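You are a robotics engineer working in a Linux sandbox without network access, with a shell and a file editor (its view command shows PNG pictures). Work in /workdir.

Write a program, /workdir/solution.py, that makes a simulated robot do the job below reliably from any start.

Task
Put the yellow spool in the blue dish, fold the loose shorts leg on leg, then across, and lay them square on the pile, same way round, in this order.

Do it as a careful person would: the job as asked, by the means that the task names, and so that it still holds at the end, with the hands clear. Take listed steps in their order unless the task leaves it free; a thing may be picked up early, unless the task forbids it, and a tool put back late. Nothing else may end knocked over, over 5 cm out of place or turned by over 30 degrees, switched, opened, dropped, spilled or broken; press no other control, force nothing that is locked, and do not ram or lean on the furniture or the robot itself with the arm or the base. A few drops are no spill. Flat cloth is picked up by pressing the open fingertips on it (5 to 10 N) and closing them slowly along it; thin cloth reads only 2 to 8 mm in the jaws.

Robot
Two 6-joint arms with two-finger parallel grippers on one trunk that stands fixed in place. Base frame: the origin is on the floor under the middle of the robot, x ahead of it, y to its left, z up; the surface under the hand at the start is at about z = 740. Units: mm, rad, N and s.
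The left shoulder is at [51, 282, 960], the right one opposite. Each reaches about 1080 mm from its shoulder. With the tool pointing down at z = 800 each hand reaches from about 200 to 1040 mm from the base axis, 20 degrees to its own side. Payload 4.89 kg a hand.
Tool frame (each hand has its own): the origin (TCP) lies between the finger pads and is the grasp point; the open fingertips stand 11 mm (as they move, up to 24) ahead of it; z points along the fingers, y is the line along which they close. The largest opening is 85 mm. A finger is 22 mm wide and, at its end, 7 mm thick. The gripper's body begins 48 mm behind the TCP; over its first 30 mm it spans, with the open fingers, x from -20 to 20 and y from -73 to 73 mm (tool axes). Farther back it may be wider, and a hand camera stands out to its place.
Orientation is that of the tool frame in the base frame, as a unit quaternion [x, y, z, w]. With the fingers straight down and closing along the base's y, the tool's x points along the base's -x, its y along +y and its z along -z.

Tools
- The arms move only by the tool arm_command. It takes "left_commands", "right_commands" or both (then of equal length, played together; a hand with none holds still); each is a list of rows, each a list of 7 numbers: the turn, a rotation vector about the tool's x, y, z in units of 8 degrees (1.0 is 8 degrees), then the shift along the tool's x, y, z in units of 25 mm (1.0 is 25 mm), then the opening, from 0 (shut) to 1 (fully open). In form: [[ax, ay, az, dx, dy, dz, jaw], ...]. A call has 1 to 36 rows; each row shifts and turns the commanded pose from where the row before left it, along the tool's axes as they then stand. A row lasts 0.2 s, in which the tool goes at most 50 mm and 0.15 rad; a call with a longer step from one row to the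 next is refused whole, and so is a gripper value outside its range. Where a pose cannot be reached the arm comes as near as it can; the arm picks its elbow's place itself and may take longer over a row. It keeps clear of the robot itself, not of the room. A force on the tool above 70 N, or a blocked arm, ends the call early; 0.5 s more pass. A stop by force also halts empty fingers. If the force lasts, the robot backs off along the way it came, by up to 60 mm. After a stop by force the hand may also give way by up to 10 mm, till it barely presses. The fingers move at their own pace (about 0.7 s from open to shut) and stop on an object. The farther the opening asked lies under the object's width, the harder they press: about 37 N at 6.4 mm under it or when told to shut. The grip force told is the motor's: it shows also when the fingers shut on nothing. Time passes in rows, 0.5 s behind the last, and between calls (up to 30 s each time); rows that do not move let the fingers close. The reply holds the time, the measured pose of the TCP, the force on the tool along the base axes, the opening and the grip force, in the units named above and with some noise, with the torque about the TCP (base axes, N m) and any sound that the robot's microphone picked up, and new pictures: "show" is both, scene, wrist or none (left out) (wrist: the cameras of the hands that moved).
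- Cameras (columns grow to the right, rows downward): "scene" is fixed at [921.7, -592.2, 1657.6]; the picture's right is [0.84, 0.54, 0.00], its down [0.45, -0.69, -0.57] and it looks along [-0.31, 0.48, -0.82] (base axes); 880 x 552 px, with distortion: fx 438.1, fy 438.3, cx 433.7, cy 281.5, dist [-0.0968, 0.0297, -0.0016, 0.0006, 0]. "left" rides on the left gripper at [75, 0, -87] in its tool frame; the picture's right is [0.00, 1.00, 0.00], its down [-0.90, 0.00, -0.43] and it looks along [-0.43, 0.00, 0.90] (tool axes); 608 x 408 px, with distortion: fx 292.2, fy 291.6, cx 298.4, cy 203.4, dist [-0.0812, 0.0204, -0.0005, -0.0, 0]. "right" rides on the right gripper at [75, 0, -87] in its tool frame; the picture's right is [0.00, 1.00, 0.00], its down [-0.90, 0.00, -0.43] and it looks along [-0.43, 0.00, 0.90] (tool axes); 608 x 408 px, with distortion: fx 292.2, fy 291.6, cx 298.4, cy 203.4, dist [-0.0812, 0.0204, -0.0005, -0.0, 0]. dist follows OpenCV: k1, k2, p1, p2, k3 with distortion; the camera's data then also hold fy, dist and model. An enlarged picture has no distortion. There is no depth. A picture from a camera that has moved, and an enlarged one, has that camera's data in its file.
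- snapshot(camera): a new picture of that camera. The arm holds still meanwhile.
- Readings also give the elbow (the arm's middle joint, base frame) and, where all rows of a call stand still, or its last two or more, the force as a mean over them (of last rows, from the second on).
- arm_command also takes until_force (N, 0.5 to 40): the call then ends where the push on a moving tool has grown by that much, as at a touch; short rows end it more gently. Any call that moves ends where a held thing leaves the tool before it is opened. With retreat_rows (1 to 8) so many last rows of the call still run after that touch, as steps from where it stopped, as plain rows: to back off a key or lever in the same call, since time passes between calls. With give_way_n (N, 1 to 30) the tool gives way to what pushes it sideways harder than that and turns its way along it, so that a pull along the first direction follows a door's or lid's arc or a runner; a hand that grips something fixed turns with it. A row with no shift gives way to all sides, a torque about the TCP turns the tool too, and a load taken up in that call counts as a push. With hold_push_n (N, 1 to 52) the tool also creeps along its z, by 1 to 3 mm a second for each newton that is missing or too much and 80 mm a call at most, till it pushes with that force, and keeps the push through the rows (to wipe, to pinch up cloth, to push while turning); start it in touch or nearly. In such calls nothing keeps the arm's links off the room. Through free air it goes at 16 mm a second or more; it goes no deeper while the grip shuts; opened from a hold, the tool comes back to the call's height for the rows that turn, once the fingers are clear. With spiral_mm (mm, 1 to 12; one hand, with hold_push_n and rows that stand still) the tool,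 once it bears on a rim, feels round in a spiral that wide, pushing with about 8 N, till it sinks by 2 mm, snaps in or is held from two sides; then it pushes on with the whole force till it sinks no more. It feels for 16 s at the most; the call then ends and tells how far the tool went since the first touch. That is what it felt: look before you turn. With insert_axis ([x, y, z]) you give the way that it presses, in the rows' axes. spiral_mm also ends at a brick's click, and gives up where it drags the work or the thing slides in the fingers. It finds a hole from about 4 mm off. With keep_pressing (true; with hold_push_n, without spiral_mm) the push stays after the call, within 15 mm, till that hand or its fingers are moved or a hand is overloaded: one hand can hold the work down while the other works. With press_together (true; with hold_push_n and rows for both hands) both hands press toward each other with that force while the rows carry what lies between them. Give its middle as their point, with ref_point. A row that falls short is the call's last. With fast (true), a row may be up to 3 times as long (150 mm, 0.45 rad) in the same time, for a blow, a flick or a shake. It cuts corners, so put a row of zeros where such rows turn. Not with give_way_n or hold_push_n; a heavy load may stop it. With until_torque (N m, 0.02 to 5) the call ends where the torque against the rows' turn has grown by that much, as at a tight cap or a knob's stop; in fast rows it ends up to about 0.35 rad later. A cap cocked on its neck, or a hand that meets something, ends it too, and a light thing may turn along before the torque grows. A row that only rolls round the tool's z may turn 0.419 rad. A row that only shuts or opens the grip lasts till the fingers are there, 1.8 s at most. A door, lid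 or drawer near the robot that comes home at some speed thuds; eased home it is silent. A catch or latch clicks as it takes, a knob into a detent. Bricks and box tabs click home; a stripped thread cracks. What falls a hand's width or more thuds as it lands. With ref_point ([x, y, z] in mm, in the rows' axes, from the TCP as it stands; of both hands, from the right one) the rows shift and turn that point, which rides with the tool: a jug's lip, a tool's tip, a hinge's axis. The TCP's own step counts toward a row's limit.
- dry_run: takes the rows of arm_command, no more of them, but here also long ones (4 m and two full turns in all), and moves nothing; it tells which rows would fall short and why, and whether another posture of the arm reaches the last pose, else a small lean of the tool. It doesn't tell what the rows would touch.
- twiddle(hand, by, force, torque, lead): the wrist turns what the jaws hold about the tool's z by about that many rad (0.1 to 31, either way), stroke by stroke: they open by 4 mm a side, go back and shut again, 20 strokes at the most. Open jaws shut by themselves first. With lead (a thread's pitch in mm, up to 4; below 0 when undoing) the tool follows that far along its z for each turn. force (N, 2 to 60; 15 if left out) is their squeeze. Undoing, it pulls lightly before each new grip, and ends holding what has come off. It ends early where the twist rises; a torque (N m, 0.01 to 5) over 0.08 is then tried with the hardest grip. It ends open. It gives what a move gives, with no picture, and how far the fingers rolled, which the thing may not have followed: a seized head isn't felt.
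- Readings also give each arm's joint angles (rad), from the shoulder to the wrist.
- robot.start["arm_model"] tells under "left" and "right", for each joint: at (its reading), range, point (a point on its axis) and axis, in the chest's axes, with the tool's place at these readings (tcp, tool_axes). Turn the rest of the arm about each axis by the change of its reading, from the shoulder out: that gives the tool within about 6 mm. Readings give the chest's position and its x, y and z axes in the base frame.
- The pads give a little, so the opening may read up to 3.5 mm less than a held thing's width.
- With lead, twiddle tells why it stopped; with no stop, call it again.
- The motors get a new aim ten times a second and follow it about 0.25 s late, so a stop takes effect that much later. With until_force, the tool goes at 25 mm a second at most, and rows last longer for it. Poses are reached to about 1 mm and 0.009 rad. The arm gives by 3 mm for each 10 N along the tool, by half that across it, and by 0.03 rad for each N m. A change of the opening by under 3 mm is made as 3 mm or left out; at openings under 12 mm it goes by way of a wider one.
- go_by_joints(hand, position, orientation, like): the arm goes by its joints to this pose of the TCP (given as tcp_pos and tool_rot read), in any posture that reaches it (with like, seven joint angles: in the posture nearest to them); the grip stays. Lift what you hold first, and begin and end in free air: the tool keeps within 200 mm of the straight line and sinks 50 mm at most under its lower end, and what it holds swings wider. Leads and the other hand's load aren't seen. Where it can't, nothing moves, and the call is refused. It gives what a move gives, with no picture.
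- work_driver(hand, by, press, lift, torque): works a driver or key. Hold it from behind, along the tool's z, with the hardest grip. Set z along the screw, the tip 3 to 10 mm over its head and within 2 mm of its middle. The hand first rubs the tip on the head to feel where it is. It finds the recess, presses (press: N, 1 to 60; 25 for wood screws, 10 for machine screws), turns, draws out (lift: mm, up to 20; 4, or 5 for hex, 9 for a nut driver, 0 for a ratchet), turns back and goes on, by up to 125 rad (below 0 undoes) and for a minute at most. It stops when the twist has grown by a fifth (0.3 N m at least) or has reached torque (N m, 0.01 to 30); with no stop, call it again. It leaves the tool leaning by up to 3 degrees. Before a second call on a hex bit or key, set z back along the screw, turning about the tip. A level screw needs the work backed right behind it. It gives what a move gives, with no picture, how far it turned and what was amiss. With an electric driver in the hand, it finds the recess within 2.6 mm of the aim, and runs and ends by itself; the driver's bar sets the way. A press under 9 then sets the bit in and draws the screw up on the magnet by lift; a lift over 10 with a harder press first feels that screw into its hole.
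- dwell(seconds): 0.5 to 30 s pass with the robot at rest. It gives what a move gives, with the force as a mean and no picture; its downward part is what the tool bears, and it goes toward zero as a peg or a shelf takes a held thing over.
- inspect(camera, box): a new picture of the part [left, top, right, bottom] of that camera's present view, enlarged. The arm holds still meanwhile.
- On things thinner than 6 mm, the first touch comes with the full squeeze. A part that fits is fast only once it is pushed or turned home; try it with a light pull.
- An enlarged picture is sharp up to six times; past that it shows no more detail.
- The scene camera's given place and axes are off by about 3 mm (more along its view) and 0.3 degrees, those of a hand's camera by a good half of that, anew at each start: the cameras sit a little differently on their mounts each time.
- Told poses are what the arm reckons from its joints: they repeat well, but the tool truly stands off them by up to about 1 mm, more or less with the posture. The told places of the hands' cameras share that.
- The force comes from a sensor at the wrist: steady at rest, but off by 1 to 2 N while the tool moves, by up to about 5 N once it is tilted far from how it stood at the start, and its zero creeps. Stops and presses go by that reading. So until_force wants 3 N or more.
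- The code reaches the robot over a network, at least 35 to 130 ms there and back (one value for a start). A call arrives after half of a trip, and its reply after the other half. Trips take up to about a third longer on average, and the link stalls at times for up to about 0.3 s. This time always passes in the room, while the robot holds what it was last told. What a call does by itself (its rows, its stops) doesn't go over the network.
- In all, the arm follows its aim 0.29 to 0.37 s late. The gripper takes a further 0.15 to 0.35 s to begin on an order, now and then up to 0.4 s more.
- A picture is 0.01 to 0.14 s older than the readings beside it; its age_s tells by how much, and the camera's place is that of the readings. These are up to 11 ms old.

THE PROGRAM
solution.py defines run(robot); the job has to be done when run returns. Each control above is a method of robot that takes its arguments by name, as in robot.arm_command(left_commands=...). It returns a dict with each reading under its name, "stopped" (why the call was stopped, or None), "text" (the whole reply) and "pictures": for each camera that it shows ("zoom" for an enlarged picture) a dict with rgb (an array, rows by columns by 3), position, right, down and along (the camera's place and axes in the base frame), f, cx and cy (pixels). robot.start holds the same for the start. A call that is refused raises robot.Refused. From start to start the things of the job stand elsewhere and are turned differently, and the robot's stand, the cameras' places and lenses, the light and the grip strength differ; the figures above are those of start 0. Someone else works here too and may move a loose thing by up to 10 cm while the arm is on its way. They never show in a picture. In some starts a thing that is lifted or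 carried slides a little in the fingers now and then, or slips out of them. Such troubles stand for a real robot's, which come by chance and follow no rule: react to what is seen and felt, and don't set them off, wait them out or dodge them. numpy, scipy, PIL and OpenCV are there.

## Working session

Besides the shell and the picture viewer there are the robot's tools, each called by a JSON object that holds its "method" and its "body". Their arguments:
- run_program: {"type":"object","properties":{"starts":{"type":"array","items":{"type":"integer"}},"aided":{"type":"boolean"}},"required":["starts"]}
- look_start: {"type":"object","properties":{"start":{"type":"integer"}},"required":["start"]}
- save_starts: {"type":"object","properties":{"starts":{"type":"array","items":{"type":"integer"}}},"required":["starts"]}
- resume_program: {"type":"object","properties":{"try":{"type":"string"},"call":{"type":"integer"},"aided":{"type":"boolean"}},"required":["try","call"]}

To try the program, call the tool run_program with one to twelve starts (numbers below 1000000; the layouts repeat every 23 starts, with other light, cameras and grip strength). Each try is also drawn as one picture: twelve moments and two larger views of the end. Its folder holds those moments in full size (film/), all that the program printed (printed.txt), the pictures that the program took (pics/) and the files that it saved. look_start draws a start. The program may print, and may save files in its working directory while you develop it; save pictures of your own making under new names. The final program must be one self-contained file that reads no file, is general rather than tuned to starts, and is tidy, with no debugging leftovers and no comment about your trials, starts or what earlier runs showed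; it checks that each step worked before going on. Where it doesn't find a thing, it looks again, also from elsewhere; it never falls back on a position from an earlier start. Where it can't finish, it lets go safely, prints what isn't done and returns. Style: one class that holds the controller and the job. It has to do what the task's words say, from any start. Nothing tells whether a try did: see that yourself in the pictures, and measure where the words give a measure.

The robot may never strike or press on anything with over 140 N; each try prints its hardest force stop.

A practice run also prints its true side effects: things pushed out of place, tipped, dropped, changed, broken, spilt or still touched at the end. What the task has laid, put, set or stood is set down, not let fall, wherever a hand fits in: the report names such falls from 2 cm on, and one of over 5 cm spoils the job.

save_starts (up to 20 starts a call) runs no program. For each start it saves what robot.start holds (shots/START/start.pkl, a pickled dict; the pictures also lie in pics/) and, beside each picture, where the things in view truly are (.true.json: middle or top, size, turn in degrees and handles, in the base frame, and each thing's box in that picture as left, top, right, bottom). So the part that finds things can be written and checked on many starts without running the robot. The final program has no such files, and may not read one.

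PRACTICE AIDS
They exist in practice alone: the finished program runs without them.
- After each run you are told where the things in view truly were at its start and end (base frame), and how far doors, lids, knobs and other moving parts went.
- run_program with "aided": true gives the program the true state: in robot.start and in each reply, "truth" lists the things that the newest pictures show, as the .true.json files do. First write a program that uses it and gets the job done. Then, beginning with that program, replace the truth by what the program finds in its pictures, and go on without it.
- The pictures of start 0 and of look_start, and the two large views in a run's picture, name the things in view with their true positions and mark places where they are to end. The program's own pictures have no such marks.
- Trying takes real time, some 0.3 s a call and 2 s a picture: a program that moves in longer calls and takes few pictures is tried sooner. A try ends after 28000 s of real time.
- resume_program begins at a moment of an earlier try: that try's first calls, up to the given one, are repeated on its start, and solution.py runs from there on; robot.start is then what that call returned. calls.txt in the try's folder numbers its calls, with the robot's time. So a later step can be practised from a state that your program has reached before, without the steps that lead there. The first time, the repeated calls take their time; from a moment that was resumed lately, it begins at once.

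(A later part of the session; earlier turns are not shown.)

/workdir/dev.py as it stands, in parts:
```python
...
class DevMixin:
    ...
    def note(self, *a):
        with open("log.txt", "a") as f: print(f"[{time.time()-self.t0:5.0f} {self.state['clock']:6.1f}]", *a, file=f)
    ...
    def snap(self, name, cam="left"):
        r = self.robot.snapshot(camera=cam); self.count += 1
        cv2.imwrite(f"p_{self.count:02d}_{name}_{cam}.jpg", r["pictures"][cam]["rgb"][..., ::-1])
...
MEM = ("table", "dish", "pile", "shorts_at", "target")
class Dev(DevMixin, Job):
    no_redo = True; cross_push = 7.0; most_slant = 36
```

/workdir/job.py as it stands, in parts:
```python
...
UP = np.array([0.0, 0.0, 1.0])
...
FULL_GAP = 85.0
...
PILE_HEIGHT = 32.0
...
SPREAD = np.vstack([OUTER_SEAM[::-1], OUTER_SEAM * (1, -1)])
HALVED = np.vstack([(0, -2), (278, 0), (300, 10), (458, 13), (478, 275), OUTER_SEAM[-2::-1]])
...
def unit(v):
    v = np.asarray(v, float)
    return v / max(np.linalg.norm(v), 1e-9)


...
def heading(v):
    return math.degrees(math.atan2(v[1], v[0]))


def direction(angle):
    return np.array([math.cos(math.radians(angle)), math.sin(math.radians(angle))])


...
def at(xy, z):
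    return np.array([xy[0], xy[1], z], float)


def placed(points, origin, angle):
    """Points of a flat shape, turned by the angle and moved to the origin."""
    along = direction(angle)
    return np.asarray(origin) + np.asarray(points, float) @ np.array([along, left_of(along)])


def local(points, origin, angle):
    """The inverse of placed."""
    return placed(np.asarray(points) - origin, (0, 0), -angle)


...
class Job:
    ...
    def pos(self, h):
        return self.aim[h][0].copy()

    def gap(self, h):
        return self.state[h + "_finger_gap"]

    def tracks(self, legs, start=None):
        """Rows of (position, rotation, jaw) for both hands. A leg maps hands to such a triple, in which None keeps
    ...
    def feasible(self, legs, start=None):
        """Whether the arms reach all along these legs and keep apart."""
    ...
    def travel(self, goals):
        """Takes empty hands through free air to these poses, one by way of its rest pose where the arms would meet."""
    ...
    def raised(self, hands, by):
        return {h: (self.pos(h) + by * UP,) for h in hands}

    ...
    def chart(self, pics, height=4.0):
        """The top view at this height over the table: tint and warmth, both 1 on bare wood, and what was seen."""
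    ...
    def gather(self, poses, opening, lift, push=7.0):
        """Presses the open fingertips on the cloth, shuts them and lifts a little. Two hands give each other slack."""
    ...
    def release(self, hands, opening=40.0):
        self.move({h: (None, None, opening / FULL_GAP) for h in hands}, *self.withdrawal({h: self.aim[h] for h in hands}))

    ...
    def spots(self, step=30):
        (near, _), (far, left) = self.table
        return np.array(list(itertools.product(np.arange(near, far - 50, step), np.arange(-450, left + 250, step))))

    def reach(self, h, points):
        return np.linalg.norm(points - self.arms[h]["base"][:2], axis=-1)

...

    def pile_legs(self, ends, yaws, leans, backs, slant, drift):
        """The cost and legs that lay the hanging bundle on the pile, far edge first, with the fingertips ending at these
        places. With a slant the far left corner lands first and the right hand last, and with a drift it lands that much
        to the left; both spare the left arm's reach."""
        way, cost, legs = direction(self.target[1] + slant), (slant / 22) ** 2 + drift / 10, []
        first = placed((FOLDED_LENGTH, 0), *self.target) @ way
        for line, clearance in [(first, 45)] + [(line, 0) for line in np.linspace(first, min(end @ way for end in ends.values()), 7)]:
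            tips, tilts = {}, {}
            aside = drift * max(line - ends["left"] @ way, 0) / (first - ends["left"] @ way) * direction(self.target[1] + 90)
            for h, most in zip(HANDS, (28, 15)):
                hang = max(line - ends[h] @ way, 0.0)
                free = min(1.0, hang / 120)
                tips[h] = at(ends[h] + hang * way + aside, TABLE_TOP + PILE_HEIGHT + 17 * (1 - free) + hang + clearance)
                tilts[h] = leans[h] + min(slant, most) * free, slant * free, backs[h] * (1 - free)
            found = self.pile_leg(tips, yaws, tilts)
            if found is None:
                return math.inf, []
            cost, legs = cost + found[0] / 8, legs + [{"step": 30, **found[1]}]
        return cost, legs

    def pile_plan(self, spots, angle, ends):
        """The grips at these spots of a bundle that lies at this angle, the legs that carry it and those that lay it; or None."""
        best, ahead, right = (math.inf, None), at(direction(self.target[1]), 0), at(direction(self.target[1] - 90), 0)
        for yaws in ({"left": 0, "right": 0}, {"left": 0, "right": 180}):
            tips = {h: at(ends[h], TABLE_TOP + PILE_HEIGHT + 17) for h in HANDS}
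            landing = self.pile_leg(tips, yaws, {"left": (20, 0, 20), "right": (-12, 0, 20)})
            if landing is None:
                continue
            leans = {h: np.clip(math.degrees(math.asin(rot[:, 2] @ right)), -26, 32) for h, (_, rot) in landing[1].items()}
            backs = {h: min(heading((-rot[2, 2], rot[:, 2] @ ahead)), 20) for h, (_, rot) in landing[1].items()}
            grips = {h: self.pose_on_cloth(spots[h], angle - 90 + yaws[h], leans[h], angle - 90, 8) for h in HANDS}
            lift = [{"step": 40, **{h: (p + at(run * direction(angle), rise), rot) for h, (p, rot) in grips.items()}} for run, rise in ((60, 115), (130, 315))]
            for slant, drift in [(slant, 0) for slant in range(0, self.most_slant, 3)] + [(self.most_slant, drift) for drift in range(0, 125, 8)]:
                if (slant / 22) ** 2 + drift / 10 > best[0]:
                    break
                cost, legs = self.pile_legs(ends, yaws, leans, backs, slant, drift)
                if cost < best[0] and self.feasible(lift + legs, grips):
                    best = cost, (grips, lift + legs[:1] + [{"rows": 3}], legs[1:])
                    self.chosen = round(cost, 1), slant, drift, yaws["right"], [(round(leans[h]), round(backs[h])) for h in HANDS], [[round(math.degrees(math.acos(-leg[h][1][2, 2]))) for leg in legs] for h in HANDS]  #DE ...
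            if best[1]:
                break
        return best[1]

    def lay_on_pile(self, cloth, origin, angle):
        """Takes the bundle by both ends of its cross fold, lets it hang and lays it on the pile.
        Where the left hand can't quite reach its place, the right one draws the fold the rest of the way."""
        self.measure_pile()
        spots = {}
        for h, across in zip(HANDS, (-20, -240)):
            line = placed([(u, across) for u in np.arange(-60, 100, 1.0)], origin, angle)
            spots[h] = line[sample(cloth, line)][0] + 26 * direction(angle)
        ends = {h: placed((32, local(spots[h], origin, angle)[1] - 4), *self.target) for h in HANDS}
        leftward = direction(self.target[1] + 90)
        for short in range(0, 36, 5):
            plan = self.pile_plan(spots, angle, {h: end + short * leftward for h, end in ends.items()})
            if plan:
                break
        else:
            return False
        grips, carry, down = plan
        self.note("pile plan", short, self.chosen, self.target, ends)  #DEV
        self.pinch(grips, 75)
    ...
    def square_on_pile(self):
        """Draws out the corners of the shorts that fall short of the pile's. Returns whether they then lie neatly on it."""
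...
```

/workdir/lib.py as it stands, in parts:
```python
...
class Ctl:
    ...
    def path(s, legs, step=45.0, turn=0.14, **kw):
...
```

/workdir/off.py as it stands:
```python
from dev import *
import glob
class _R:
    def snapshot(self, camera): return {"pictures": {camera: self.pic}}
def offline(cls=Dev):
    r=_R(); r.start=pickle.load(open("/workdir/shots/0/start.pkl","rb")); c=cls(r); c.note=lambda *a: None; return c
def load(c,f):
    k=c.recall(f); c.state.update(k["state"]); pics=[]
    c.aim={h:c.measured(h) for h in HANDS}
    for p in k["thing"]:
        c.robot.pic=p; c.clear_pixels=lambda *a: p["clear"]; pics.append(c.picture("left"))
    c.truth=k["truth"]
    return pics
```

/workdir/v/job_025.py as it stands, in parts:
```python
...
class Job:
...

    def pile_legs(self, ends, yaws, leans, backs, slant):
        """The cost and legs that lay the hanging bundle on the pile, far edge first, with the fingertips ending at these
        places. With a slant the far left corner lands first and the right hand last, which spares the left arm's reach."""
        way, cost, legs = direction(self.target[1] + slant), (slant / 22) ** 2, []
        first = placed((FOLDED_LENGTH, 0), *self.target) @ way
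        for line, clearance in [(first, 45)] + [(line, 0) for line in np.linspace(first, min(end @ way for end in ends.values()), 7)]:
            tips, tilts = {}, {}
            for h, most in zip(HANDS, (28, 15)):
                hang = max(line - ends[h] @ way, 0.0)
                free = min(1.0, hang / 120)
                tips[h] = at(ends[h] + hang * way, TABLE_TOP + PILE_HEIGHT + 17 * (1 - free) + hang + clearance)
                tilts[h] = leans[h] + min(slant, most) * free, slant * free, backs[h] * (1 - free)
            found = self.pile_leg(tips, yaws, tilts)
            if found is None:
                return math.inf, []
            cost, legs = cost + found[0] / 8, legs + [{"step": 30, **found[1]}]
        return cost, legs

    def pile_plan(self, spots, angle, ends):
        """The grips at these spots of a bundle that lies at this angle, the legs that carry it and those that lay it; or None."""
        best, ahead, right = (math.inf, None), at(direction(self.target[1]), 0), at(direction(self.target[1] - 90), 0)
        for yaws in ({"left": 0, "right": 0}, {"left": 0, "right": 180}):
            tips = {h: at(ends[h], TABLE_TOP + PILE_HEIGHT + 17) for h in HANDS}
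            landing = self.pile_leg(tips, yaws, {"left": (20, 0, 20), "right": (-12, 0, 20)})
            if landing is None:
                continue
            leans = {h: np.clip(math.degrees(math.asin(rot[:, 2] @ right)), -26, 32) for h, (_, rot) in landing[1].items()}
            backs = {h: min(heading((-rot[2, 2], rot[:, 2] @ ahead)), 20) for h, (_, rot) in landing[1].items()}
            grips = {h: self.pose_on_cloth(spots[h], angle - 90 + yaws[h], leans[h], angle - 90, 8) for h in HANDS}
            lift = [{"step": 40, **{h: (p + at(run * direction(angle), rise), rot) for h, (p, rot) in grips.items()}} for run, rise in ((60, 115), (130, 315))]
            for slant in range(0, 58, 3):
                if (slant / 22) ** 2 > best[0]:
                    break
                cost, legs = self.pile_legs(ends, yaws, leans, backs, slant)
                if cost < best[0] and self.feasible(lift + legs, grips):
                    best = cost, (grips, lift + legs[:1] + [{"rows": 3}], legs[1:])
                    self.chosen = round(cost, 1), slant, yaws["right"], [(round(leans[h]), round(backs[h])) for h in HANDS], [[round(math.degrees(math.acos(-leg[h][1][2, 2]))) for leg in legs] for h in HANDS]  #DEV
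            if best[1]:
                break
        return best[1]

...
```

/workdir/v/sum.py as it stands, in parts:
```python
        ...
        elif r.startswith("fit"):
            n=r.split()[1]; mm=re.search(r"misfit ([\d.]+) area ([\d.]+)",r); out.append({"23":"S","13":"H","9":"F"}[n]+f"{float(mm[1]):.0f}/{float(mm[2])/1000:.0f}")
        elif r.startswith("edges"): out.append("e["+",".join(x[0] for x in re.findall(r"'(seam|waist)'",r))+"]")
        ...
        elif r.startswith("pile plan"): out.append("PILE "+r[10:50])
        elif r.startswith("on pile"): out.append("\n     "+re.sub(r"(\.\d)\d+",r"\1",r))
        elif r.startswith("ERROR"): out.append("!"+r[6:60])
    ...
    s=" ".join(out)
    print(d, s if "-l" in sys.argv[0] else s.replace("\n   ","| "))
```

```bash
cd /workdir && python3 - <<'E'
s=open("job.py").read()
def rep(a,b):
    global s
    assert s.count(a)==1,(a[:60],s.count(a))
    s=s.replace(a,b)
rep("def pile_legs(self, ends, yaws, leans, backs, slant, drift):","def pile_legs(self, ends, yaws, leans, backs, slant):")
rep('''and the right hand last, and with a drift it lands that much
        to the left; both spare the left arm's reach."""''','''and the right hand last, which spares the left arm's reach."""''')
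rep("(slant / 22) ** 2 + drift / 10, []","(slant / 22) ** 2, []")
rep('''            aside = drift * max(line - ends["left"] @ way, 0) / (first - ends["left"] @ way) * direction(self.target[1] + 90)
''','')
rep("hang * way + aside,","hang * way,")
rep('''            for slant, drift in [(slant, 0) for slant in range(0, self.most_slant, 3)] + [(self.most_slant, drift) for drift in range(0, 125, 8)]:
                if (slant / 22) ** 2 + drift / 10 > best[0]:''','''            for slant in range(0, 58, 3):
                if (slant / 22) ** 2 > best[0]:''')
rep("leans, backs, slant, drift)","leans, backs, slant)")
rep("slant, drift, yaws","slant, yaws")
rep("local(spots[h], origin, angle)[1] - 4)","local(spots[h], origin, angle)[1] - 2)")
rep("for short in range(0, 36, 5):","for short in range(0, 51, 5):")
open("job.py","w").write(s)
d=open("dev.py").read()
d=d[:d.index("class Dev(")]+'''class Dev(DevMixin, Job):
    no_redo = False; cap = 4200
    start_no = int(os.getcwd().split("start")[-1]) if "start" in os.getcwd() else 0
    cross_push = (7.0, 10.0)[start_no % 2]
    def pull_on_pile(self, tip, angle, shift):
        v = self.start_no // 23 % 3
        self.note("pull", v, np.round(tip), angle, np.round(shift))
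        if v == 0: return super().pull_on_pile(tip, angle, shift)
        if v == 1:
            way = heading(unit(shift) + direction(angle))
            grips = self.grips("right", placed(tip - 24 * direction(way), *self.target), self.target[1] + way, None, PILE_HEIGHT + 8)
            self.gather({"right": grips[0][1]}, 60, 12)
            self.snap("pull", "right")
            with contextlib.suppress(RuntimeError):
                self.move({"step": 10, "right": (self.pos("right") + at(placed(shift, (0, 0), self.target[1]), 0),)}, {"rows": 2})
            return self.release(["right"], self.gap("right") + 22)
        grips = self.grips("right", placed(tip - 36 * direction(angle), *self.target), self.target[1] + angle + 90, 1.0, PILE_HEIGHT + 8)
        p, rot = grips[0][1]
        self.travel({"right": (p + 70 * UP, rot, 20 / FULL_GAP)})
        self.move({"step": 25, "right": (p,)})
        self.move({"rows": 4}, {"step": 8, "right": (self.pos("right") + at(placed(shift, (0, 0), self.target[1]), 0),)}, {"rows": 1}, hold_push_n=4.0)
        self.snap("pull", "right")
        self.move({"step": 25, **self.raised(["right"], 70)})
'''
open("dev.py","w").write(d)
u=open("v/sum.py").read()
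u=u.replace('{"23":"S","13":"H","9":"F"}','{"23":"S","18":"S","13":"H","9":"F"}').replace('''elif r.startswith("on pile")''','''elif r.startswith("pull"): out.append("\\n     "+r)
        elif r.startswith("CRASH"): out.append("CRASH")
        elif r.startswith("on pile")''').replace('s.replace("\\n   ","| ")','re.sub(r"\\n   (?! )","| ",s)')
open("v/sum.py","w").write(u)
E
python3 v/t.py pile 2 22 17 11 10 7 | cut -c1-200; python3 v/t.py all 3 8 | cut -c1-200; python3 - <<'E'
import sys; sys.path.insert(0,"/workdir")
from off import *
print(len(SPREAD),len(HALVED))
class F(Dev):
    def move(self,*legs,**o):
        if not self.feasible(legs): print("   INFEASIBLE")
        for h,t in self.tracks(legs).items(): self.aim[h]=t[-1][:2]; self.jaw[h]=t[-1][2]
    show=keep=peek=snap=lambda *a,**k: None
for v in (0,23,46):
    c=offline(F); c.start_no=v; c.note=print
    c.bare_pile=c.chart(load(c,"runs/025_start48/k_24_pile.pkl"),44); pics=load(c,"runs/025_start48/k_26_pile.pkl"); c.look_at_pile=lambda: pics; c.note=lambda *a: None
    print(c.square_on_pile())
E
```

```text
2 [[248.0, -950.0], [1006.0, 600.0]]
     pile plan 35 (7.6, 51, 0, [(28, 20), (-12, 20)], [[67, 67, 61, 60, 54, 54, 54, 54], [3, 3, 3, 3, 3, 4, 11, 23]]) (array([ 579.5, -510.4]), -23.0) {'left': array([ 600.4, -543.2]), 'right': array(
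  t 0.6
22 [[348.0, -950.0], [1106.0, 600.0]]
     pile plan 25 (3.5, 36, 0, [(32, 20), (-12, 20)], [[60, 60, 60, 54, 58, 56, 56, 56], [11, 3, 3, 3, 3, 3, 11, 23]]) (array([ 583.4, -514.5]), -2.0) {'left': array([ 614.6, -537.6]), 'right': array(
  t 0.5
17 [[444.0, -950.0], [1202.0, 646.0]]
     pile plan 0 (5.5, 48, 0, [(28, 20), (-12, 20)], [[64, 64, 56, 55, 44, 43, 43, 43], [23, 16, 3, 3, 3, 3, 10, 23]]) (array([ 696.5, -386.6]), -14.0) {'left': array([ 722.2, -415.6]), 'right': array
  t 0.4
11 [[246.0, -950.0], [1004.0, 648.0]]
     pile plan 0 (3.6, 39, 0, [(28, 20), (-12, 20)], [[76, 65, 56, 50, 40, 34, 34, 34], [3, 3, 3, 3, 3, 3, 10, 23]]) (array([ 539.9, -455.7]), -21.0) {'left': array([ 561.9, -487.7]), 'right': array([
  t 0.4
10 [[246.0, -950.0], [1004.0, 446.0]]
     pile plan 25 (1.2, 15, 0, [(32, -8), (-12, 20)], [[55, 55, 47, 47, 50, 52, 56, 56], [3, 3, 3, 3, 3, 4, 13, 23]]) (array([ 323. , -626.5]), 9.0) {'left': array([ 358.1, -643.2]), 'right': array([ 
  t 3.4
7 [[394.0, -950.0], [1152.0, 404.0]]
     pile plan 15 (2.3, 27, 0, [(32, 20), (-12, 20)], [[67, 67, 59, 57, 55, 57, 56, 56], [3, 3, 3, 3, 3, 3, 12, 23]]) (array([ 455.7, -569.7]), -1.0) {'left': array([ 487.3, -592.3]), 'right': array([
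  t 0.5
3 [[190.0, -950.0], [948.0, 694.0]]
     hems True
     fold [565. 125.] -70 32 {'left': (array([830., 100., 766.]), 0, 0), 'right': (array([429., 100., 768.]), 0, 13)}
     fold [515.   0.] 0 32 {'left': (array([526.,  97., 766.]), -75, 0), 'right': (array([575., -89., 766.]), -255, 0)}
     pile plan 0 (0.0, 3, 0, [(12, -8), (-12, 20)], [[15, 15, 15, 15, 15, 14, 14, 14], [9, 9, 9, 9, 9, 12, 17, 23]]) (array([ 279.5, -397.7]), 12.0) {'left': array([ 315.4, -412.6]), 'right': array([ 
  t 1.4
8 [[296.0, -950.0], [1054.0, 652.0]]
     hems True
     fold [571. 225.] -70 10 {'left': (array([811., 200., 766.]), 0, 0), 'right': (array([406., 200., 768.]), 0, 13)}
     fold [546. 100.] 0 32 {'left': (array([534., 197., 766.]), -75, 0), 'right': (array([583.,  12., 766.]), -255, 0)}
     pile plan 0 (0.5, 12, 0, [(20, 20), (-12, 20)], [[48, 37, 32, 32, 30, 28, 28, 28], [0, 0, 0, 0, 0, 5, 14, 23]]) (array([ 506.3, -387.1]), 5.0) {'left': array([ 540.1, -406.2]), 'right': array([ 5
  t 2.1
18 13
False
False
False
```

{"method": "run_program", "body": {"starts": [71,94,117,86,109,132,91,114,137,80,103,79], "aided": true}}

```text
start 71: the program ran to its end; ended at 363 s after 174 calls; force stops 0; side effects: none; picture: runs/028_start71/film.png
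truly, at the start (base frame, mm): yellow spool middle [468.0, -125.0, 758.0], turned -155.0 degrees; fold dish top [535.0, -300.0, 744.0], turned 5.0 degrees; loose pinstripe shorts middle [568.0, 206.0, 776.0], its own corners (two of the hem, then the upper outer ends) [[520.0, 222.0, 741.0], [515.0, 104.0, 741.0], [624.0, 83.0, 744.0], [659.0, 229.0, 742.0]], the middle of its top edge [582.0, 129.0, 741.0], 18% lying open; blue dish middle [535.0, -300.0, 751.0], turned 5.0 degrees; folded pinstripe shorts middle [642.0, -701.0, 764.0], turned -113.0 degrees
truly, at the end (base frame, mm): yellow spool middle [536.0, -301.0, 762.0], turned 5.0 degrees; fold dish top [535.0, -300.0, 744.0], turned 5.0 degrees; loose pinstripe shorts middle [645.0, -671.0, 787.0], its own corners (two of the hem, then the upper outer ends) [[645.0, -779.0, 774.0], [659.0, -823.0, 779.0], [729.0, -754.0, 773.0], [774.0, -761.0, 791.0]], the middle of its top edge [827.0, -610.0, 801.0], 27% lying open
The spool is in the dish, and the shorts lie folded on the pile.

start 94: the program ran to its end; ended at 392 s after 189 calls; force stops 0; side effects: none; picture: runs/028_start94/film.png
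truly, at the start (base frame, mm): yellow spool middle [468.0, -125.0, 758.0], turned -155.0 degrees; fold dish top [535.0, -300.0, 744.0], turned 5.0 degrees; loose pinstripe shorts middle [568.0, 206.0, 776.0], its own corners (two of the hem, then the upper outer ends) [[520.0, 222.0, 741.0], [515.0, 104.0, 741.0], [624.0, 83.0, 744.0], [659.0, 229.0, 742.0]], the middle of its top edge [582.0, 129.0, 741.0], 18% lying open; blue dish middle [535.0, -300.0, 751.0], turned 5.0 degrees
truly, at the end (base frame, mm): yellow spool middle [550.0, -301.0, 762.0], turned 7.0 degrees; fold dish top [535.0, -300.0, 744.0], turned 5.0 degrees; loose pinstripe shorts middle [647.0, -675.0, 787.0], its own corners (two of the hem, then the upper outer ends) [[643.0, -758.0, 774.0], [658.0, -834.0, 782.0], [755.0, -754.0, 778.0], [761.0, -790.0, 777.0]], the middle of its top edge [814.0, -628.0, 810.0], 27% lying open
The spool is in the dish, and the shorts lie folded on the pile.

start 117: the program ran to its end; ended at 360 s after 183 calls; force stops 0; side effects: none; picture: runs/028_start117/film.png
truly, at the start (base frame, mm): yellow spool middle [468.0, -125.0, 758.0], turned -155.0 degrees; fold dish top [535.0, -300.0, 744.0], turned 5.0 degrees; loose pinstripe shorts middle [568.0, 206.0, 776.0], its own corners (two of the hem, then the upper outer ends) [[520.0, 222.0, 741.0], [515.0, 104.0, 741.0], [624.0, 83.0, 744.0], [659.0, 229.0, 742.0]], the middle of its top edge [582.0, 129.0, 741.0], 18% lying open; blue dish middle [535.0, -300.0, 751.0], turned 5.0 degrees
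truly, at the end (base frame, mm): yellow spool middle [539.0, -300.0, 762.0], turned 5.0 degrees; fold dish top [535.0, -300.0, 744.0], turned 5.0 degrees; loose pinstripe shorts middle [634.0, -669.0, 785.0], its own corners (two of the hem, then the upper outer ends) [[678.0, -730.0, 774.0], [696.0, -788.0, 773.0], [764.0, -735.0, 780.0], [706.0, -824.0, 781.0]], the middle of its top edge [790.0, -668.0, 793.0], 28% lying open
The spool is in the dish, and the shorts lie folded on the pile.

start 86: the program ran to its end; ended at 485 s after 203 calls; force stops 0; side effects: suit shorts is still touched; picture: runs/028_start86/film.png
truly, at the start (base frame, mm): yellow spool middle [706.0, -243.0, 758.0], turned -6.0 degrees; fold dish top [731.0, -117.0, 744.0], turned 172.0 degrees; loose pinstripe shorts middle [653.0, 250.0, 776.0], its own corners (two of the hem, then the upper outer ends) [[602.0, 250.0, 741.0], [634.0, 137.0, 741.0], [745.0, 151.0, 744.0], [732.0, 301.0, 742.0]], the middle of its top edge [690.0, 181.0, 741.0], 17% lying open; blue dish middle [731.0, -117.0, 751.0], turned 172.0 degrees; folded pinstripe shorts middle [788.0, -565.0, 764.0], turned -104.0 degrees
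truly, at the end (base frame, mm): yellow spool middle [711.0, -115.0, 762.0], turned 172.0 degrees; fold dish top [731.0, -118.0, 744.0], turned 172.0 degrees; loose pinstripe shorts middle [654.0, 224.0, 744.0], its own corners (two of the hem, then the upper outer ends) [[419.0, 22.0, 679.0], [438.0, 503.0, 742.0], [904.0, 361.0, 742.0], [866.0, 28.0, 749.0]], the middle of its top edge [895.0, 193.0, 762.0], 83% lying open; blue dish middle [731.0, -118.0, 751.0], turned 172.0 degrees
crash TimeoutError()

start 109: the program ran to its end; ended at 329 s after 156 calls; force stops 0; side effects: none; picture: runs/028_start109/film.png
truly, at the start (base frame, mm): yellow spool middle [706.0, -243.0, 758.0], turned -6.0 degrees; fold dish top [731.0, -117.0, 744.0], turned 172.0 degrees; loose pinstripe shorts middle [653.0, 250.0, 776.0], its own corners (two of the hem, then the upper outer ends) [[602.0, 250.0, 741.0], [634.0, 137.0, 741.0], [745.0, 151.0, 744.0], [732.0, 301.0, 742.0]], the middle of its top edge [690.0, 181.0, 741.0], 17% lying open; blue dish middle [731.0, -117.0, 751.0], turned 172.0 degrees; folded pinstripe shorts middle [788.0, -565.0, 764.0], turned -104.0 degrees; folded pinstripe shorts middle [774.0, -563.0, 748.0], turned -106.0 degrees
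truly, at the end (base frame, mm): yellow spool middle [730.0, -118.0, 762.0], turned 173.0 degrees; fold dish top [731.0, -120.0, 744.0], turned 173.0 degrees; loose pinstripe shorts middle [780.0, -547.0, 785.0], its own corners (two of the hem, then the upper outer ends) [[803.0, -652.0, 774.0], [833.0, -686.0, 781.0], [901.0, -620.0, 780.0], [919.0, -632.0, 800.0]], the middle of its top edge [948.0, -468.0, 798.0], 28% lying open
The spool is in the dish, and the shorts lie folded on the pile.

start 132: the program ran to its end; ended at 394 s after 187 calls; force stops 0; side effects: none; picture: runs/028_start132/film.png
truly, at the start (base frame, mm): yellow spool middle [706.0, -243.0, 758.0], turned -6.0 degrees; fold dish top [731.0, -117.0, 744.0], turned 172.0 degrees; loose pinstripe shorts middle [653.0, 250.0, 776.0], its own corners (two of the hem, then the upper outer ends) [[602.0, 250.0, 741.0], [634.0, 137.0, 741.0], [745.0, 151.0, 744.0], [732.0, 301.0, 742.0]], the middle of its top edge [690.0, 181.0, 741.0], 17% lying open; blue dish middle [731.0, -117.0, 751.0], turned 172.0 degrees
truly, at the end (base frame, mm): yellow spool middle [729.0, -120.0, 762.0], turned 174.0 degrees; fold dish top [730.0, -120.0, 744.0], turned 174.0 degrees; loose pinstripe shorts middle [780.0, -546.0, 786.0], its own corners (two of the hem, then the upper outer ends) [[825.0, -633.0, 782.0], [816.0, -615.0, 774.0], [897.0, -656.0, 772.0], [865.0, -611.0, 780.0]], the middle of its top edge [946.0, -488.0, 787.0], 25% lying open
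The spool is in the dish, and the shorts lie folded on the pile.

start 91: the program ran to its end; ended at 332 s after 146 calls; force stops 0; side effects: none; picture: runs/028_start91/film.png
truly, at the start (base frame, mm): yellow spool middle [634.0, -106.0, 758.0], turned -79.0 degrees; fold dish top [848.0, -420.0, 744.0], turned -90.0 degrees; loose pinstripe shorts middle [691.0, 202.0, 776.0], its own corners (two of the hem, then the upper outer ends) [[642.0, 219.0, 741.0], [636.0, 101.0, 741.0], [745.0, 78.0, 744.0], [781.0, 224.0, 742.0]], the middle of its top edge [703.0, 125.0, 741.0], 17% lying open; blue dish middle [848.0, -420.0, 751.0], turned -90.0 degrees
truly, at the end (base frame, mm): yellow spool middle [847.0, -422.0, 762.0], turned -90.0 degrees; fold dish top [848.0, -420.0, 744.0], turned -90.0 degrees; loose pinstripe shorts middle [702.0, -639.0, 784.0], its own corners (two of the hem, then the upper outer ends) [[776.0, -745.0, 773.0], [791.0, -771.0, 778.0], [851.0, -686.0, 784.0], [836.0, -686.0, 798.0]], the middle of its top edge [851.0, -525.0, 800.0], 27% lying open
The spool is in the dish, and the shorts lie folded on the pile.

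start 114: the program ran to its end; ended at 288 s after 135 calls; force stops 0; side effects: none; picture: runs/028_start114/film.png
truly, at the start (base frame, mm): yellow spool middle [634.0, -106.0, 758.0], turned -79.0 degrees; fold dish top [848.0, -420.0, 744.0], turned -90.0 degrees; loose pinstripe shorts middle [691.0, 202.0, 776.0], its own corners (two of the hem, then the upper outer ends) [[642.0, 219.0, 741.0], [636.0, 101.0, 741.0], [745.0, 78.0, 744.0], [781.0, 224.0, 742.0]], the middle of its top edge [703.0, 125.0, 741.0], 17% lying open; blue dish middle [848.0, -420.0, 751.0], turned -90.0 degrees
truly, at the end (base frame, mm): yellow spool middle [850.0, -419.0, 762.0], turned 90.0 degrees; fold dish top [848.0, -420.0, 744.0], turned -90.0 degrees; loose pinstripe shorts middle [698.0, -648.0, 784.0], its own corners (two of the hem, then the upper outer ends) [[794.0, -739.0, 780.0], [777.0, -783.0, 787.0], [850.0, -695.0, 778.0], [827.0, -705.0, 791.0]], the middle of its top edge [826.0, -522.0, 797.0], 28% lying open
The spool is in the dish, and the shorts lie folded on the pile.

start 137: the program ran to its end; ended at 304 s after 147 calls; force stops 0; side effects: none; picture: runs/028_start137/film.png
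truly, at the start (base frame, mm): yellow spool middle [634.0, -106.0, 758.0], turned -79.0 degrees; fold dish top [848.0, -420.0, 744.0], turned -90.0 degrees; loose pinstripe shorts middle [691.0, 202.0, 776.0], its own corners (two of the hem, then the upper outer ends) [[642.0, 219.0, 741.0], [636.0, 101.0, 741.0], [745.0, 78.0, 744.0], [781.0, 224.0, 742.0]], the middle of its top edge [703.0, 125.0, 741.0], 17% lying open; blue dish middle [848.0, -420.0, 751.0], turned -90.0 degrees
truly, at the end (base frame, mm): yellow spool middle [848.0, -423.0, 762.0], turned -90.0 degrees; fold dish top [848.0, -420.0, 744.0], turned -90.0 degrees; loose pinstripe shorts middle [689.0, -643.0, 784.0], its own corners (two of the hem, then the upper outer ends) [[772.0, -730.0, 774.0], [779.0, -790.0, 786.0], [834.0, -692.0, 776.0], [820.0, -716.0, 781.0]], the middle of its top edge [829.0, -528.0, 798.0], 28% lying open
The spool is in the dish, and the shorts lie folded on the pile.

start 80: the program ran to its end; ended at 458 s after 189 calls; force stops 1, the hardest at 70 N; side effects: suit shorts is still touched; picture: runs/028_start80/film.png
truly, at the start (base frame, mm): yellow spool middle [357.0, -120.0, 758.0], turned -51.0 degrees; fold dish top [748.0, -370.0, 744.0], turned -90.0 degrees; loose pinstripe shorts middle [553.0, 280.0, 776.0], its own corners (two of the hem, then the upper outer ends) [[502.0, 290.0, 741.0], [512.0, 172.0, 741.0], [623.0, 164.0, 744.0], [640.0, 314.0, 742.0]], the middle of its top edge [575.0, 205.0, 741.0], 17% lying open; blue dish middle [748.0, -370.0, 751.0], turned -90.0 degrees
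truly, at the end (base frame, mm): yellow spool middle [746.0, -369.0, 762.0], turned 90.0 degrees; fold dish top [748.0, -370.0, 744.0], turned -90.0 degrees; loose pinstripe shorts middle [597.0, 5.0, 749.0], its own corners (two of the hem, then the upper outer ends) [[459.0, -198.0, 754.0], [462.0, -155.0, 741.0], [811.0, 14.0, 748.0], [798.0, 19.0, 752.0]], the middle of its top edge [773.0, 178.0, 765.0], 41% lying open; blue dish middle [748.0, -370.0, 751.0], turned -90.0 degrees
The pinch was cut short: stopped in row 8 (right hand): the force on the tool passed its limit at 70 N (the readings are from after the stop); the commanded pose is now the measured one
crash TimeoutError()

start 103: the program ran to its end; ended at 353 s after 167 calls; force stops 0; side effects: none; picture: runs/028_start103/film.png
truly, at the start (base frame, mm): yellow spool middle [357.0, -120.0, 758.0], turned -51.0 degrees; fold dish top [748.0, -370.0, 744.0], turned -90.0 degrees; loose pinstripe shorts middle [553.0, 280.0, 776.0], its own corners (two of the hem, then the upper outer ends) [[502.0, 290.0, 741.0], [512.0, 172.0, 741.0], [623.0, 164.0, 744.0], [640.0, 314.0, 742.0]], the middle of its top edge [575.0, 205.0, 741.0], 17% lying open; blue dish middle [748.0, -370.0, 751.0], turned -90.0 degrees; folded pinstripe shorts middle [620.0, -649.0, 764.0], turned -108.0 degrees; folded pinstripe shorts middle [609.0, -644.0, 748.0], turned -111.0 degrees
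truly, at the end (base frame, mm): yellow spool middle [749.0, -374.0, 762.0], turned -89.0 degrees; fold dish top [748.0, -370.0, 744.0], turned -90.0 degrees; loose pinstripe shorts middle [626.0, -624.0, 784.0], its own corners (two of the hem, then the upper outer ends) [[648.0, -768.0, 785.0], [633.0, -786.0, 783.0], [750.0, -719.0, 776.0], [729.0, -696.0, 789.0]], the middle of its top edge [803.0, -572.0, 797.0], 29% lying open; folded pinstripe shorts middle [620.0, -649.0, 764.0], turned -108.0 degrees; folded pinstripe shorts middle [609.0, -644.0, 748.0], turned -111.0 degrees
The spool is in the dish, and the shorts lie folded on the pile.

start 79: the program ran to its end; ended at 401 s after 188 calls; force stops 0; side effects: none; picture: runs/028_start79/film.png
truly, at the start (base frame, mm): yellow spool middle [592.0, -184.0, 758.0], turned -114.0 degrees; fold dish top [748.0, -570.0, 744.0], turned -90.0 degrees; loose pinstripe shorts middle [543.0, 2.0, 776.0], its own corners (two of the hem, then the upper outer ends) [[492.0, -2.0, 741.0], [533.0, -113.0, 741.0], [642.0, -91.0, 744.0], [618.0, 58.0, 742.0]], the middle of its top edge [585.0, -64.0, 741.0], 17% lying open; blue dish middle [748.0, -570.0, 751.0], turned -90.0 degrees; folded pinstripe shorts middle [491.0, -746.0, 764.0], turned -78.0 degrees; folded pinstripe shorts middle [477.0, -755.0, 748.0], turned -81.0 degrees
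truly, at the end (base frame, mm): yellow spool middle [747.0, -575.0, 762.0], turned -90.0 degrees; fold dish top [748.0, -570.0, 744.0], turned -90.0 degrees; loose pinstripe shorts middle [475.0, -722.0, 783.0], its own corners (two of the hem, then the upper outer ends) [[585.0, -806.0, 784.0], [597.0, -841.0, 792.0], [627.0, -743.0, 784.0], [610.0, -751.0, 785.0]], the middle of its top edge [582.0, -582.0, 794.0], 28% lying open; folded pinstripe shorts middle [490.0, -746.0, 764.0], turned -77.0 degrees
The pinch was cut short: stopped in row 8 (left hand): the held thing left the tool; the commanded pose is now the measured one
The spool is in the dish, and the shorts lie folded on the pile.
```

```bash
cd /workdir; cp job.py v/job_028.py; python3 v/sum.py runs/028_start* | sed 's/| true/\n            true/' | cut -c1-900 | grep -v "^            true"
```

```text
runs/028_start103 | 37 k4 S272/41 e[] trail trail lay590 | 114 k10 S146/136 e[s] lay590 | 144 k12 S169/154 e[w,s] lay261 | 170 k14 S32/211 br[(44,136),(56,96)] | 191 k16 br[(24,32),(24,32)] FOLD | 218 k19 H14/113 flaps 0.0 FOLD | 244 k22 F12/72 F6/72 PILE 0 (3.3, 39, 0, [(28, 20), (-12, 20)], [[ 
     on pile A(-8,1) B(-1,-2) H(-9,-21) W(8,1) C(9,22) near/right [ 3. 17.] far/left [-3. -0.] area 66932.0 
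     pull 1 [257. -26.] 45 [ 9. 22.] 
     on pile A(-9,-0) B(-31,1) H(-10,-20) W(6,-1) C(8,-9) near/right [10. 17.] far/left [15. 11.] area 68760.0 
     pull 1 [  31. -269.] -135 [-31.   1.] 
     on pile A(-6,-0) B(3,-2) H(4,-4) W(9,1) C(18,3) near/right [1. 6.] far/left [-4.  4.] area 69516.0 
     pull 1 [248.  -7.] 45 [18.  3.] 
     on pile A(-17,1) B(-7,-1) H(-4,-9) W(-5,-8) C(-2,5) near/right [6. 6.] far/left [19.  9.] area 72416.0 
runs/028_start109 | 32 k2 S273/41 e[] trail trail lay590 | 109 k8 S163/180 e[w,s,s] lay266 | 136 k10 S42/209 br[(40,156),(58,120)] | 156 k12 br[(0,32),(0,32)] FOLD | 183 k15 H15/121 flaps 0.0 FOLD | 208 k18 F30/73 F8/71 PILE 0 (5.5, 48, 0, [(28, 20), (-12, 20)], [[ 
     on pile A(-6,-2) B(-7,-1) H(-6,-31) W(8,-5) C(16,-4) near/right [-1. 14.] far/left [-5.  6.] area 67740.0 
     pull 1 [ 188. -257.] -50 [ -6. -31.] 
     on pile A(-28,11) B(-13,12) H(6,3) W(14,42) C(2,44) near/right [2. 3.] far/left [  6. -11.] area 66688.0 
     pull 1 [264. -48.] 45 [ 2. 44.] 
     on pile A(-18,6) B(-28,8) H(-31,-21) W(-19,-13) C(0,2) near/right [7. 3.] far/left [25.  0.] area 70704.0 
     pull 1 [ 18. -10.] 135 [-18.   6.] 
     on pile A(0,15) B(-14,5) H(-15,-23) W(10,-24) C(39,-20) near/right [-5.  6.] far/left [-0. 20.] area 68496.0 
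     pull 1 [ 254. -158.] -40 [ 10. -24.] 
     on pile A(-7,6) B(-15,5) H(-12,-21) W(-5,-1) C(12,4) near/right [4. 7.] far/left [ 8. -3.] area 68684.0 
runs/028_start114 | 37 k4 S293/40 e[] trail trail lay590 | 108 k10 S144/175 e[s,w] lay277 | 133 k12 S30/227 br[(44,112),(58,76)] | 156 k14 br[(27,32),(27,32)] FOLD | 186 k17 H11/113 flaps 0.0 FOLD | 215 k20 F16/68 F7/72 PILE 30 (3.5, 36, 0, [(32, 20), (-12, 20)], [ 
     on pile A(-2,-3) B(2,-5) H(19,-25) W(9,-6) C(17,-1) near/right [ 0. 12.] far/left [-6. 20.] area 69448.0 
     pull 1 [ 163. -263.] -50 [ 19. -25.] 
     on pile A(-3,8) B(-3,2) H(2,3) W(6,-5) C(17,-2) near/right [4. 4.] far/left [1. 5.] area 70348.0 
runs/028_start117 | 35 k4 S274/40 e[] trail trail lay582 | 100 k10 S141/143 e[s] lay590 | 129 k12 S146/170 e[w,s] lay282 | 155 k14 S34/219 br[(44,136),(56,100)] | 176 k16 br[(22,32),(22,32)] FOLD | 204 k19 H8/116 flaps 0.0 FOLD | 227 k22 F23/71 F6/72 PILE 35 (7.6, 51, 0, [(28, 20), (-12, 20)], [ 
     on pile A(14,1) B(4,-8) H(12,-73) W(25,-25) C(49,-23) near/right [-12.  23.] far/left [-18.  23.] area 62564.0 
     pull 2 [ 170. -215.] -50 [  9. -54.] 
     on pile A(13,5) B(4,-8) H(24,-42) W(26,10) C(27,14) near/right [-9. 19.] far/left [-11.  13.] area 64688.0 
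     pull 2 [ 158. -246.] -50 [ 24. -42.] 
     on pile A(13,10) B(4,-6) H(12,-38) W(29,13) C(17,-1) near/right [-7. 18.] far/left [-11.  12.] area 66284.0 
     pull 2 [ 170. -250.] -50 [ 12. -38.] 
     on pile A(10,13) B(4,-6) H(-4,-34) W(33,31) C(28,4) near/right [-3. 14.] far/left [-11.  12.] area 67228.0 
     pull 2 [ 186. -254.] -50 [ -4. -34.] 
     on pile A(4,6) B(2,3) H(-5,-28) W(29,13) C(29,8) near/right [-1. 12.] far/left [-9. 12.] area 68504.0 
     pull 2 [237. -12.] 45 [29.  8.] 
     on pile A(2,5) B(-1,0) H(-8,-34) W(22,12) C(9,33) near/right [ 1. 12.] far/left [-3. 12.] area 69516.0 
     pull 2 [257. -37.] 45 [ 9. 33.] 
     on pile A(2,11) B(2,-5) H(-5,-41) W(20,28) C(11,12) near/right [ 1. 17.] far/left [-3. 12.] area 68712.0 
     pull 2 [ 187. -247.] -50 [ -5. -41.] 
     on pile A(-4,2) B(1,-3) H(-9,-32) W(25,33) C(10,15) near/right [ 2. 12.] far/left [-3. 12.] area 70784.0 
runs/028_start132 | 34 k2 S285/41 e[] trail !the shorts are not in the hand | 84 k6 S282/41 e[] trail trail lay590 | 154 k12 S161/163 e[w,s] lay289 | 180 k14 S28/210 br[(42,156),(58,124)] | 204 k16 br[(42,32),(42,32)] FOLD | 236 k19 H10/114 flaps 0.0 FOLD | 261 k22 F27/70 F8/71 PILE 0 (5.5, 48, 0, [(28, 20), (-12, 20)], [[ 
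     on pile A(-8,3) B(-10,1) H(31,-39) W(9,-3) C(13,1) near/right [ 5. 16.] far/left [-5.  4.] area 62628.0 
     pull 2 [ 151. -249.] -50 [ 31. -39.] 
     on pile A(-9,2) B(-10,1) H(26,-40) W(11,-0) C(14,4) near/right [ 3. 16.] far/left [-5. -2.] area 63048.0 
     pull 2 [ 156. -248.] -50 [ 26. -40.] 
     on pile A(-7,4) B(-17,3) H(-2,-38) W(20,11) C(10,25) near/right [ 9. 14.] far/left [-4. -3.] area 60616.0 
     pull 2 [ 184. -250.] -50 [ -2. -38.] 
     on pile A(-25,12) B(-10,3) H(-3,-32) W(20,31) C(12,41) near/right [10. 12.] far/left [-5. -4.] area 61156.0 
     pull 2 [254. -45.] 45 [12. 41.] 
     on pile A(-8,3) B(-23,6) H(12,-42) W(15,-8) C(19,3) near/right [ 7. 14.] far/left [ 3. -3.] area 61328.0 
     pull 2 [ 170. -246.] -50 [ 12. -42.] 
     on pile A(-23,12) B(-19,5) H(-5,-35) W(3,14) C(2,30) near/right [14. 12.] far/left [ 3. -4.] area 60568.0 
     pull 2 [ 23. -16.] 135 [-23.  12.] 
     on pile A(-11,6) B(-19,5) H(16,-41) W(10,-4) C(21,15) near/right [ 8. 13.] far/left [ 1. -4.] area 62208.0 
     pull 2 [ 166. -247.] -50 [ 16. -41.] 
     on pile A(-7,5) B(-17,5) H(-4,-35) W(10,21) C(7,26) near/right [ 9. 13.] far/left [ 2. -4.] area 62192.0 
runs/028_start137 | 38 k4 S286/40 e[] trail trail lay590 | 108 k10 S157/177 e[s,w] lay276 | 136 k12 S14/227 br[(44,128),(58,92)] | 159 k14 br[(14,32),(14,32)] FOLD | 189 k17 H10/114 flaps 0.0 FOLD | 215 k20 F17/70 F6/72 PILE 30 (3.5, 36, 0, [(32, 20), (-12, 20)], [ 
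     on pile A(8,-1) B(4,-6) H(-9,-33) W(8,-31) C(16,-0) near/right [-9. 13.] far/left [-5. 24.] area 70216.0 
     pull 2 [ 256. -151.] -40 [  8. -31.] 
     on pile A(12,2) B(3,-3) H(-4,-29) W(16,-11) C(16,0) near/right [-9. 12.] far/left [-7. 13.] area 70656.0 
     pull 2 [ 248. -171.] -40 [ 16. -11.] 
     on pile A(10,2) B(3,-4) H(-9,-30) W(9,-7) C(18,-2) near/right [-6. 12.] far/left [-6. 11.] area 69592.0 
     pull 2 [ 191. -258.] -50 [ -9. -30.] 
     on pile A(3,2) B(2,-3) H(2,3) W(9,-1) C(17,-1) near/right [1. 2.] far/left [-5. -0.] area 70184.0 
runs/028_start71 | 38 k4 S272/40 e[] trail trail lay590 | 110 k10 S133/200 e[s,w,s] lay283 | 135 k12 S31/207 br[(44,144),(56,128)] | 159 k14 br[(44,40),(48,32)] FOLD | 190 k17 H10/112 flaps 0.0 FOLD | 216 k20 F22/71 F6/71 PILE 35 (7.6, 51, 0, [(28, 20), (-12, 20)], [ 
     on pile A(2,-3) B(5,-12) H(22,-65) W(19,-24) C(32,-13) near/right [-4. 31.] far/left [-18.  17.] area 59776.0 
     pull 0 [ 160. -223.] -50 [ 18. -52.] 
     on pile A(-5,17) B(-15,3) H(-3,-17) W(30,38) C(10,52) near/right [ 6. 11.] far/left [ -3. -18.] area 61304.0 
     pull 0 [256. -56.] 45 [10. 52.] 
     on pile A(-9,4) B(-35,8) H(-5,-16) W(9,1) C(-1,5) near/right [ 9. 10.] far/left [ 6. -3.] area 65692.0 
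     pull 0 [  35. -276.] -135 [-35.   8.] 
     on pile A(-5,24) B(-4,1) H(3,-19) W(10,8) C(22,24) near/right [ 2. 16.] far/left [-3. -3.] area 63028.0 
     pull 0 [244. -28.] 45 [22. 24.] 
     on pile A(-25,3) B(-18,2) H(-8,-17) W(10,2) C(-17,4) near/right [21.  9.] far/left [23. -3.] area 65040.0 
     pull 0 [25. -7.] 135 [-25.   3.] 
     on pile A(-10,4) B(-4,-3) H(-4,-15) W(9,1) C(1,-5) near/right [ 6. 14.] far/left [5. 6.] area 67460.0 
runs/028_start79 | 35 k4 S275/41 e[] trail trail lay590 | 99 k10 S118/173 e[w,s] lay297 | 124 k12 S39/208 br[(44,156),(58,128)] | 144 k14 br[(42,36),(48,32)] FOLD | 172 k17 H42/117 S163/117 e[s] lay525 | 199 k19 S139/170 e[s] lay590 | 228 k21 S157/171 e[w,s] lay283 | 253 k23 S25/228 br[(44,152),(58,120)] | 274 k25 br[(20,32),(20,32)] FOLD | 298 k28 H12/113 flaps 0.0 FOLD | 323 k31 F20/70 F7/70 PILE 25 (1.2, 15, 0, [(32, -8), (-12, 20)], [ 
     on pile A(-4,2) B(-0,-6) H(-1,-7) W(10,-13) C(15,1) near/right [ 0. 10.] far/left [-5.  8.] area 69240.0 
     pull 0 [ 254. -169.] -40 [ 10. -13.] 
     on pile A(-5,-0) B(-15,2) H(-12,-15) W(8,-3) C(12,4) near/right [ 4. 11.] far/left [-5. -0.] area 67972.0 
runs/028_start80 | 39 k4 S269/41 e[] trail trail lay576 | 116 k10 S139/145 e[s] lay590 | 147 k12 S167/163 e[w] lay283 | 174 k14 S18/225 br[(44,140),(58,100)] | 195 k16 br[(0,32),(0,32)] FOLD | 224 k19 H58/106 S133/107 e[s] lay547 | 258 k21 S114/160 e[] trail trail lay590 | 340 k27 S144/141 e[s] !70N lay590 | 368 k29 S161/171 e[w,s,s] lay271 | 394 k31 S62/212 br[(44,148),(56,116)] | 417 k33 br[(24,32),(24,32)] FOLD | 447 k36 H6/113 flaps 0.0 FOLD CRASH
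runs/028_start86 | 31 k2 S281/41 e[] trail trail lay590 | 107 k8 S150/186 e[w,s,s] lay287 | 135 k10 S30/228 br[(44,144),(56,116)] | 156 k12 br[(16,32),(16,32)] e[w,s,s] !the shorts are not in the hand | 180 k14 S44/214 br[(20,32),(20,32)] e[w,s,s] lay273 | 210 k16 S20/223 br[(44,80),(58,44)] | 229 k18 br[(0,32),(0,32)] e[s,s,w] !the shorts are not in the hand | 254 k20 S39/214 br[(0,32),(0,32)] FOLD | 281 k23 H44/119 S169/119 e[s] lay546 | 310 k25 S157/168 e[s] trail trail lay590 | 390 k31 S141/138 e[s] lay590 | 419 k33 S172/158 e[w] lay279 | 444 k35 S17/220 br[(43,104),(58,48)] | 468 k37 br[(0,32),(0,32)] FOLD CRASH
runs/028_start91 | 40 k4 S277/40 e[] trail trail lay590 | 116 k10 S155/171 e[s,s] lay590 | 145 k12 S117/192 e[s,w,s] lay283 | 172 k14 S27/230 br[(44,148),(58,116)] | 195 k16 br[(40,32),(40,32)] FOLD | 224 k19 H9/115 flaps 0.0 FOLD | 251 k22 F18/72 F6/72 PILE 20 (3.5, 36, 0, [(32, 20), (-12, 20)], [ 
     on pile A(2,12) B(2,-4) H(-7,-22) W(8,-3) C(30,-7) near/right [-0. 14.] far/left [-5.  8.] area 66748.0 
     pull 0 [236.   3.] 45 [30. -7.] 
     on pile A(-10,-4) B(-13,3) H(-8,-23) W(6,-3) C(7,4) near/right [ 5. 14.] far/left [6. 6.] area 68040.0 
runs/028_start94 | 41 k4 S271/40 e[] trail trail !stopped in row 9 (right hand): the held thing left the | 95 k8 S234/63 e[] trail trail lay590 | 167 k14 S135/146 e[s] lay590 | 194 k16 S156/177 e[w,s,s] lay275 | 220 k18 S24/222 br[(44,152),(56,120)] | 238 k20 br[(18,32),(18,32)] FOLD | 264 k23 H10/113 flaps 0.0 FOLD | 287 k26 F28/70 F6/72 PILE 35 (7.6, 51, 0, [(28, 20), (-12, 20)], [ 
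     on pile A(8,2) B(4,-9) H(-6,-79) W(47,10) C(52,-27) near/right [-7. 22.] far/left [-26.  29.] area 59796.0 
     pull 1 [ 188. -209.] -50 [ -4. -55.] 
     on pile A(-8,14) B(1,1) H(-6,-25) W(7,1) C(10,42) near/right [ 3. 18.] far/left [-3. -3.] area 64176.0 
     pull 1 [256. -46.] 45 [10. 42.] 
     on pile A(-13,-5) B(-10,0) H(-10,-29) W(-2,-15) C(5,-5) near/right [ 9. 19.] far/left [7. 9.] area 67148.0 
     pull 1 [ 192. -259.] -50 [-10. -29.] 
     on pile A(-8,-0) B(-13,-1) H(-11,-18) W(-2,-9) C(5,4) near/right [ 9. 19.] far/left [6. 4.] area 66820.0 
```

```bash
cd /workdir && python3 v/p.py 380 runs/028_start{71,94,117,109,132} >/dev/null
```

```text
(no output)
```

View /workdir/v/s.jpg

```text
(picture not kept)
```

```bash
cd /workdir && for d in runs/028_start*; do echo $d; grep "on pile" $d/log.txt | sed 's/.*| true//' | sed -n '1p;$p'; done; python3 v/p.py 380 runs/028_start{91,114,137,103,79} >/dev/null; python3 zoom.py v/a.jpg 330 380 runs/028_start79/k_{12,14,17}* runs/028_start80/k_{14,16,19}* runs/028_start86/k_{10,12,14,16,18,20,23,35,37}*
```

```text
runs/028_start103
 [[219, -229], [219, -251], [267, -170], [233, -168], [250, -14]] 812.0
 [[196, -255], [188, -277], [278, -176], [250, -161], [282, -20]] 812.0
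runs/028_start109
 [[165, -199], [202, -219], [249, -154], [252, -176], [243, 5]] 809.0
 [[168, -232], [206, -257], [255, -176], [275, -184], [263, -18]] 814.0
runs/028_start114
 [[212, -202], [191, -236], [259, -155], [238, -163], [231, 20]] 815.0
 [[218, -215], [203, -260], [271, -168], [249, -180], [238, 3]] 813.0
runs/028_start117
 [[179, -160], [215, -188], [247, -118], [233, -159], [218, 16]] 814.0
 [[177, -162], [216, -209], [258, -133], [240, -238], [256, -61]] 818.0
runs/028_start132
 [[178, -208], [170, -191], [246, -172], [214, -171], [251, -10]] 822.0
 [[185, -206], [172, -191], [260, -211], [218, -175], [267, -36]] 816.0
runs/028_start137
 [[194, -205], [217, -232], [254, -146], [235, -146], [222, 35]] 807.0
 [[196, -207], [206, -267], [256, -166], [243, -191], [244, -3]] 807.0
runs/028_start71
 [[168, -200], [201, -184], [186, -156], [234, -158], [240, 16]] 821.0
 [[164, -221], [194, -256], [232, -165], [276, -154], [266, 6]] 820.0
runs/028_start79
 [[212, -227], [216, -265], [258, -160], [227, -174], [236, 9]] 806.0
 [[212, -227], [217, -264], [266, -174], [248, -178], [255, -7]] 811.0
runs/028_start80
runs/028_start86
runs/028_start91
 [[206, -223], [223, -248], [259, -158], [239, -174], [237, 5]] 810.0
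 [[206, -224], [223, -249], [279, -162], [264, -162], [271, -1]] 812.0
runs/028_start94
 [[153, -188], [209, -189], [210, -139], [228, -158], [217, 28]] 821.0
 [[153, -204], [196, -269], [255, -158], [274, -189], [261, -19]] 817.0
```

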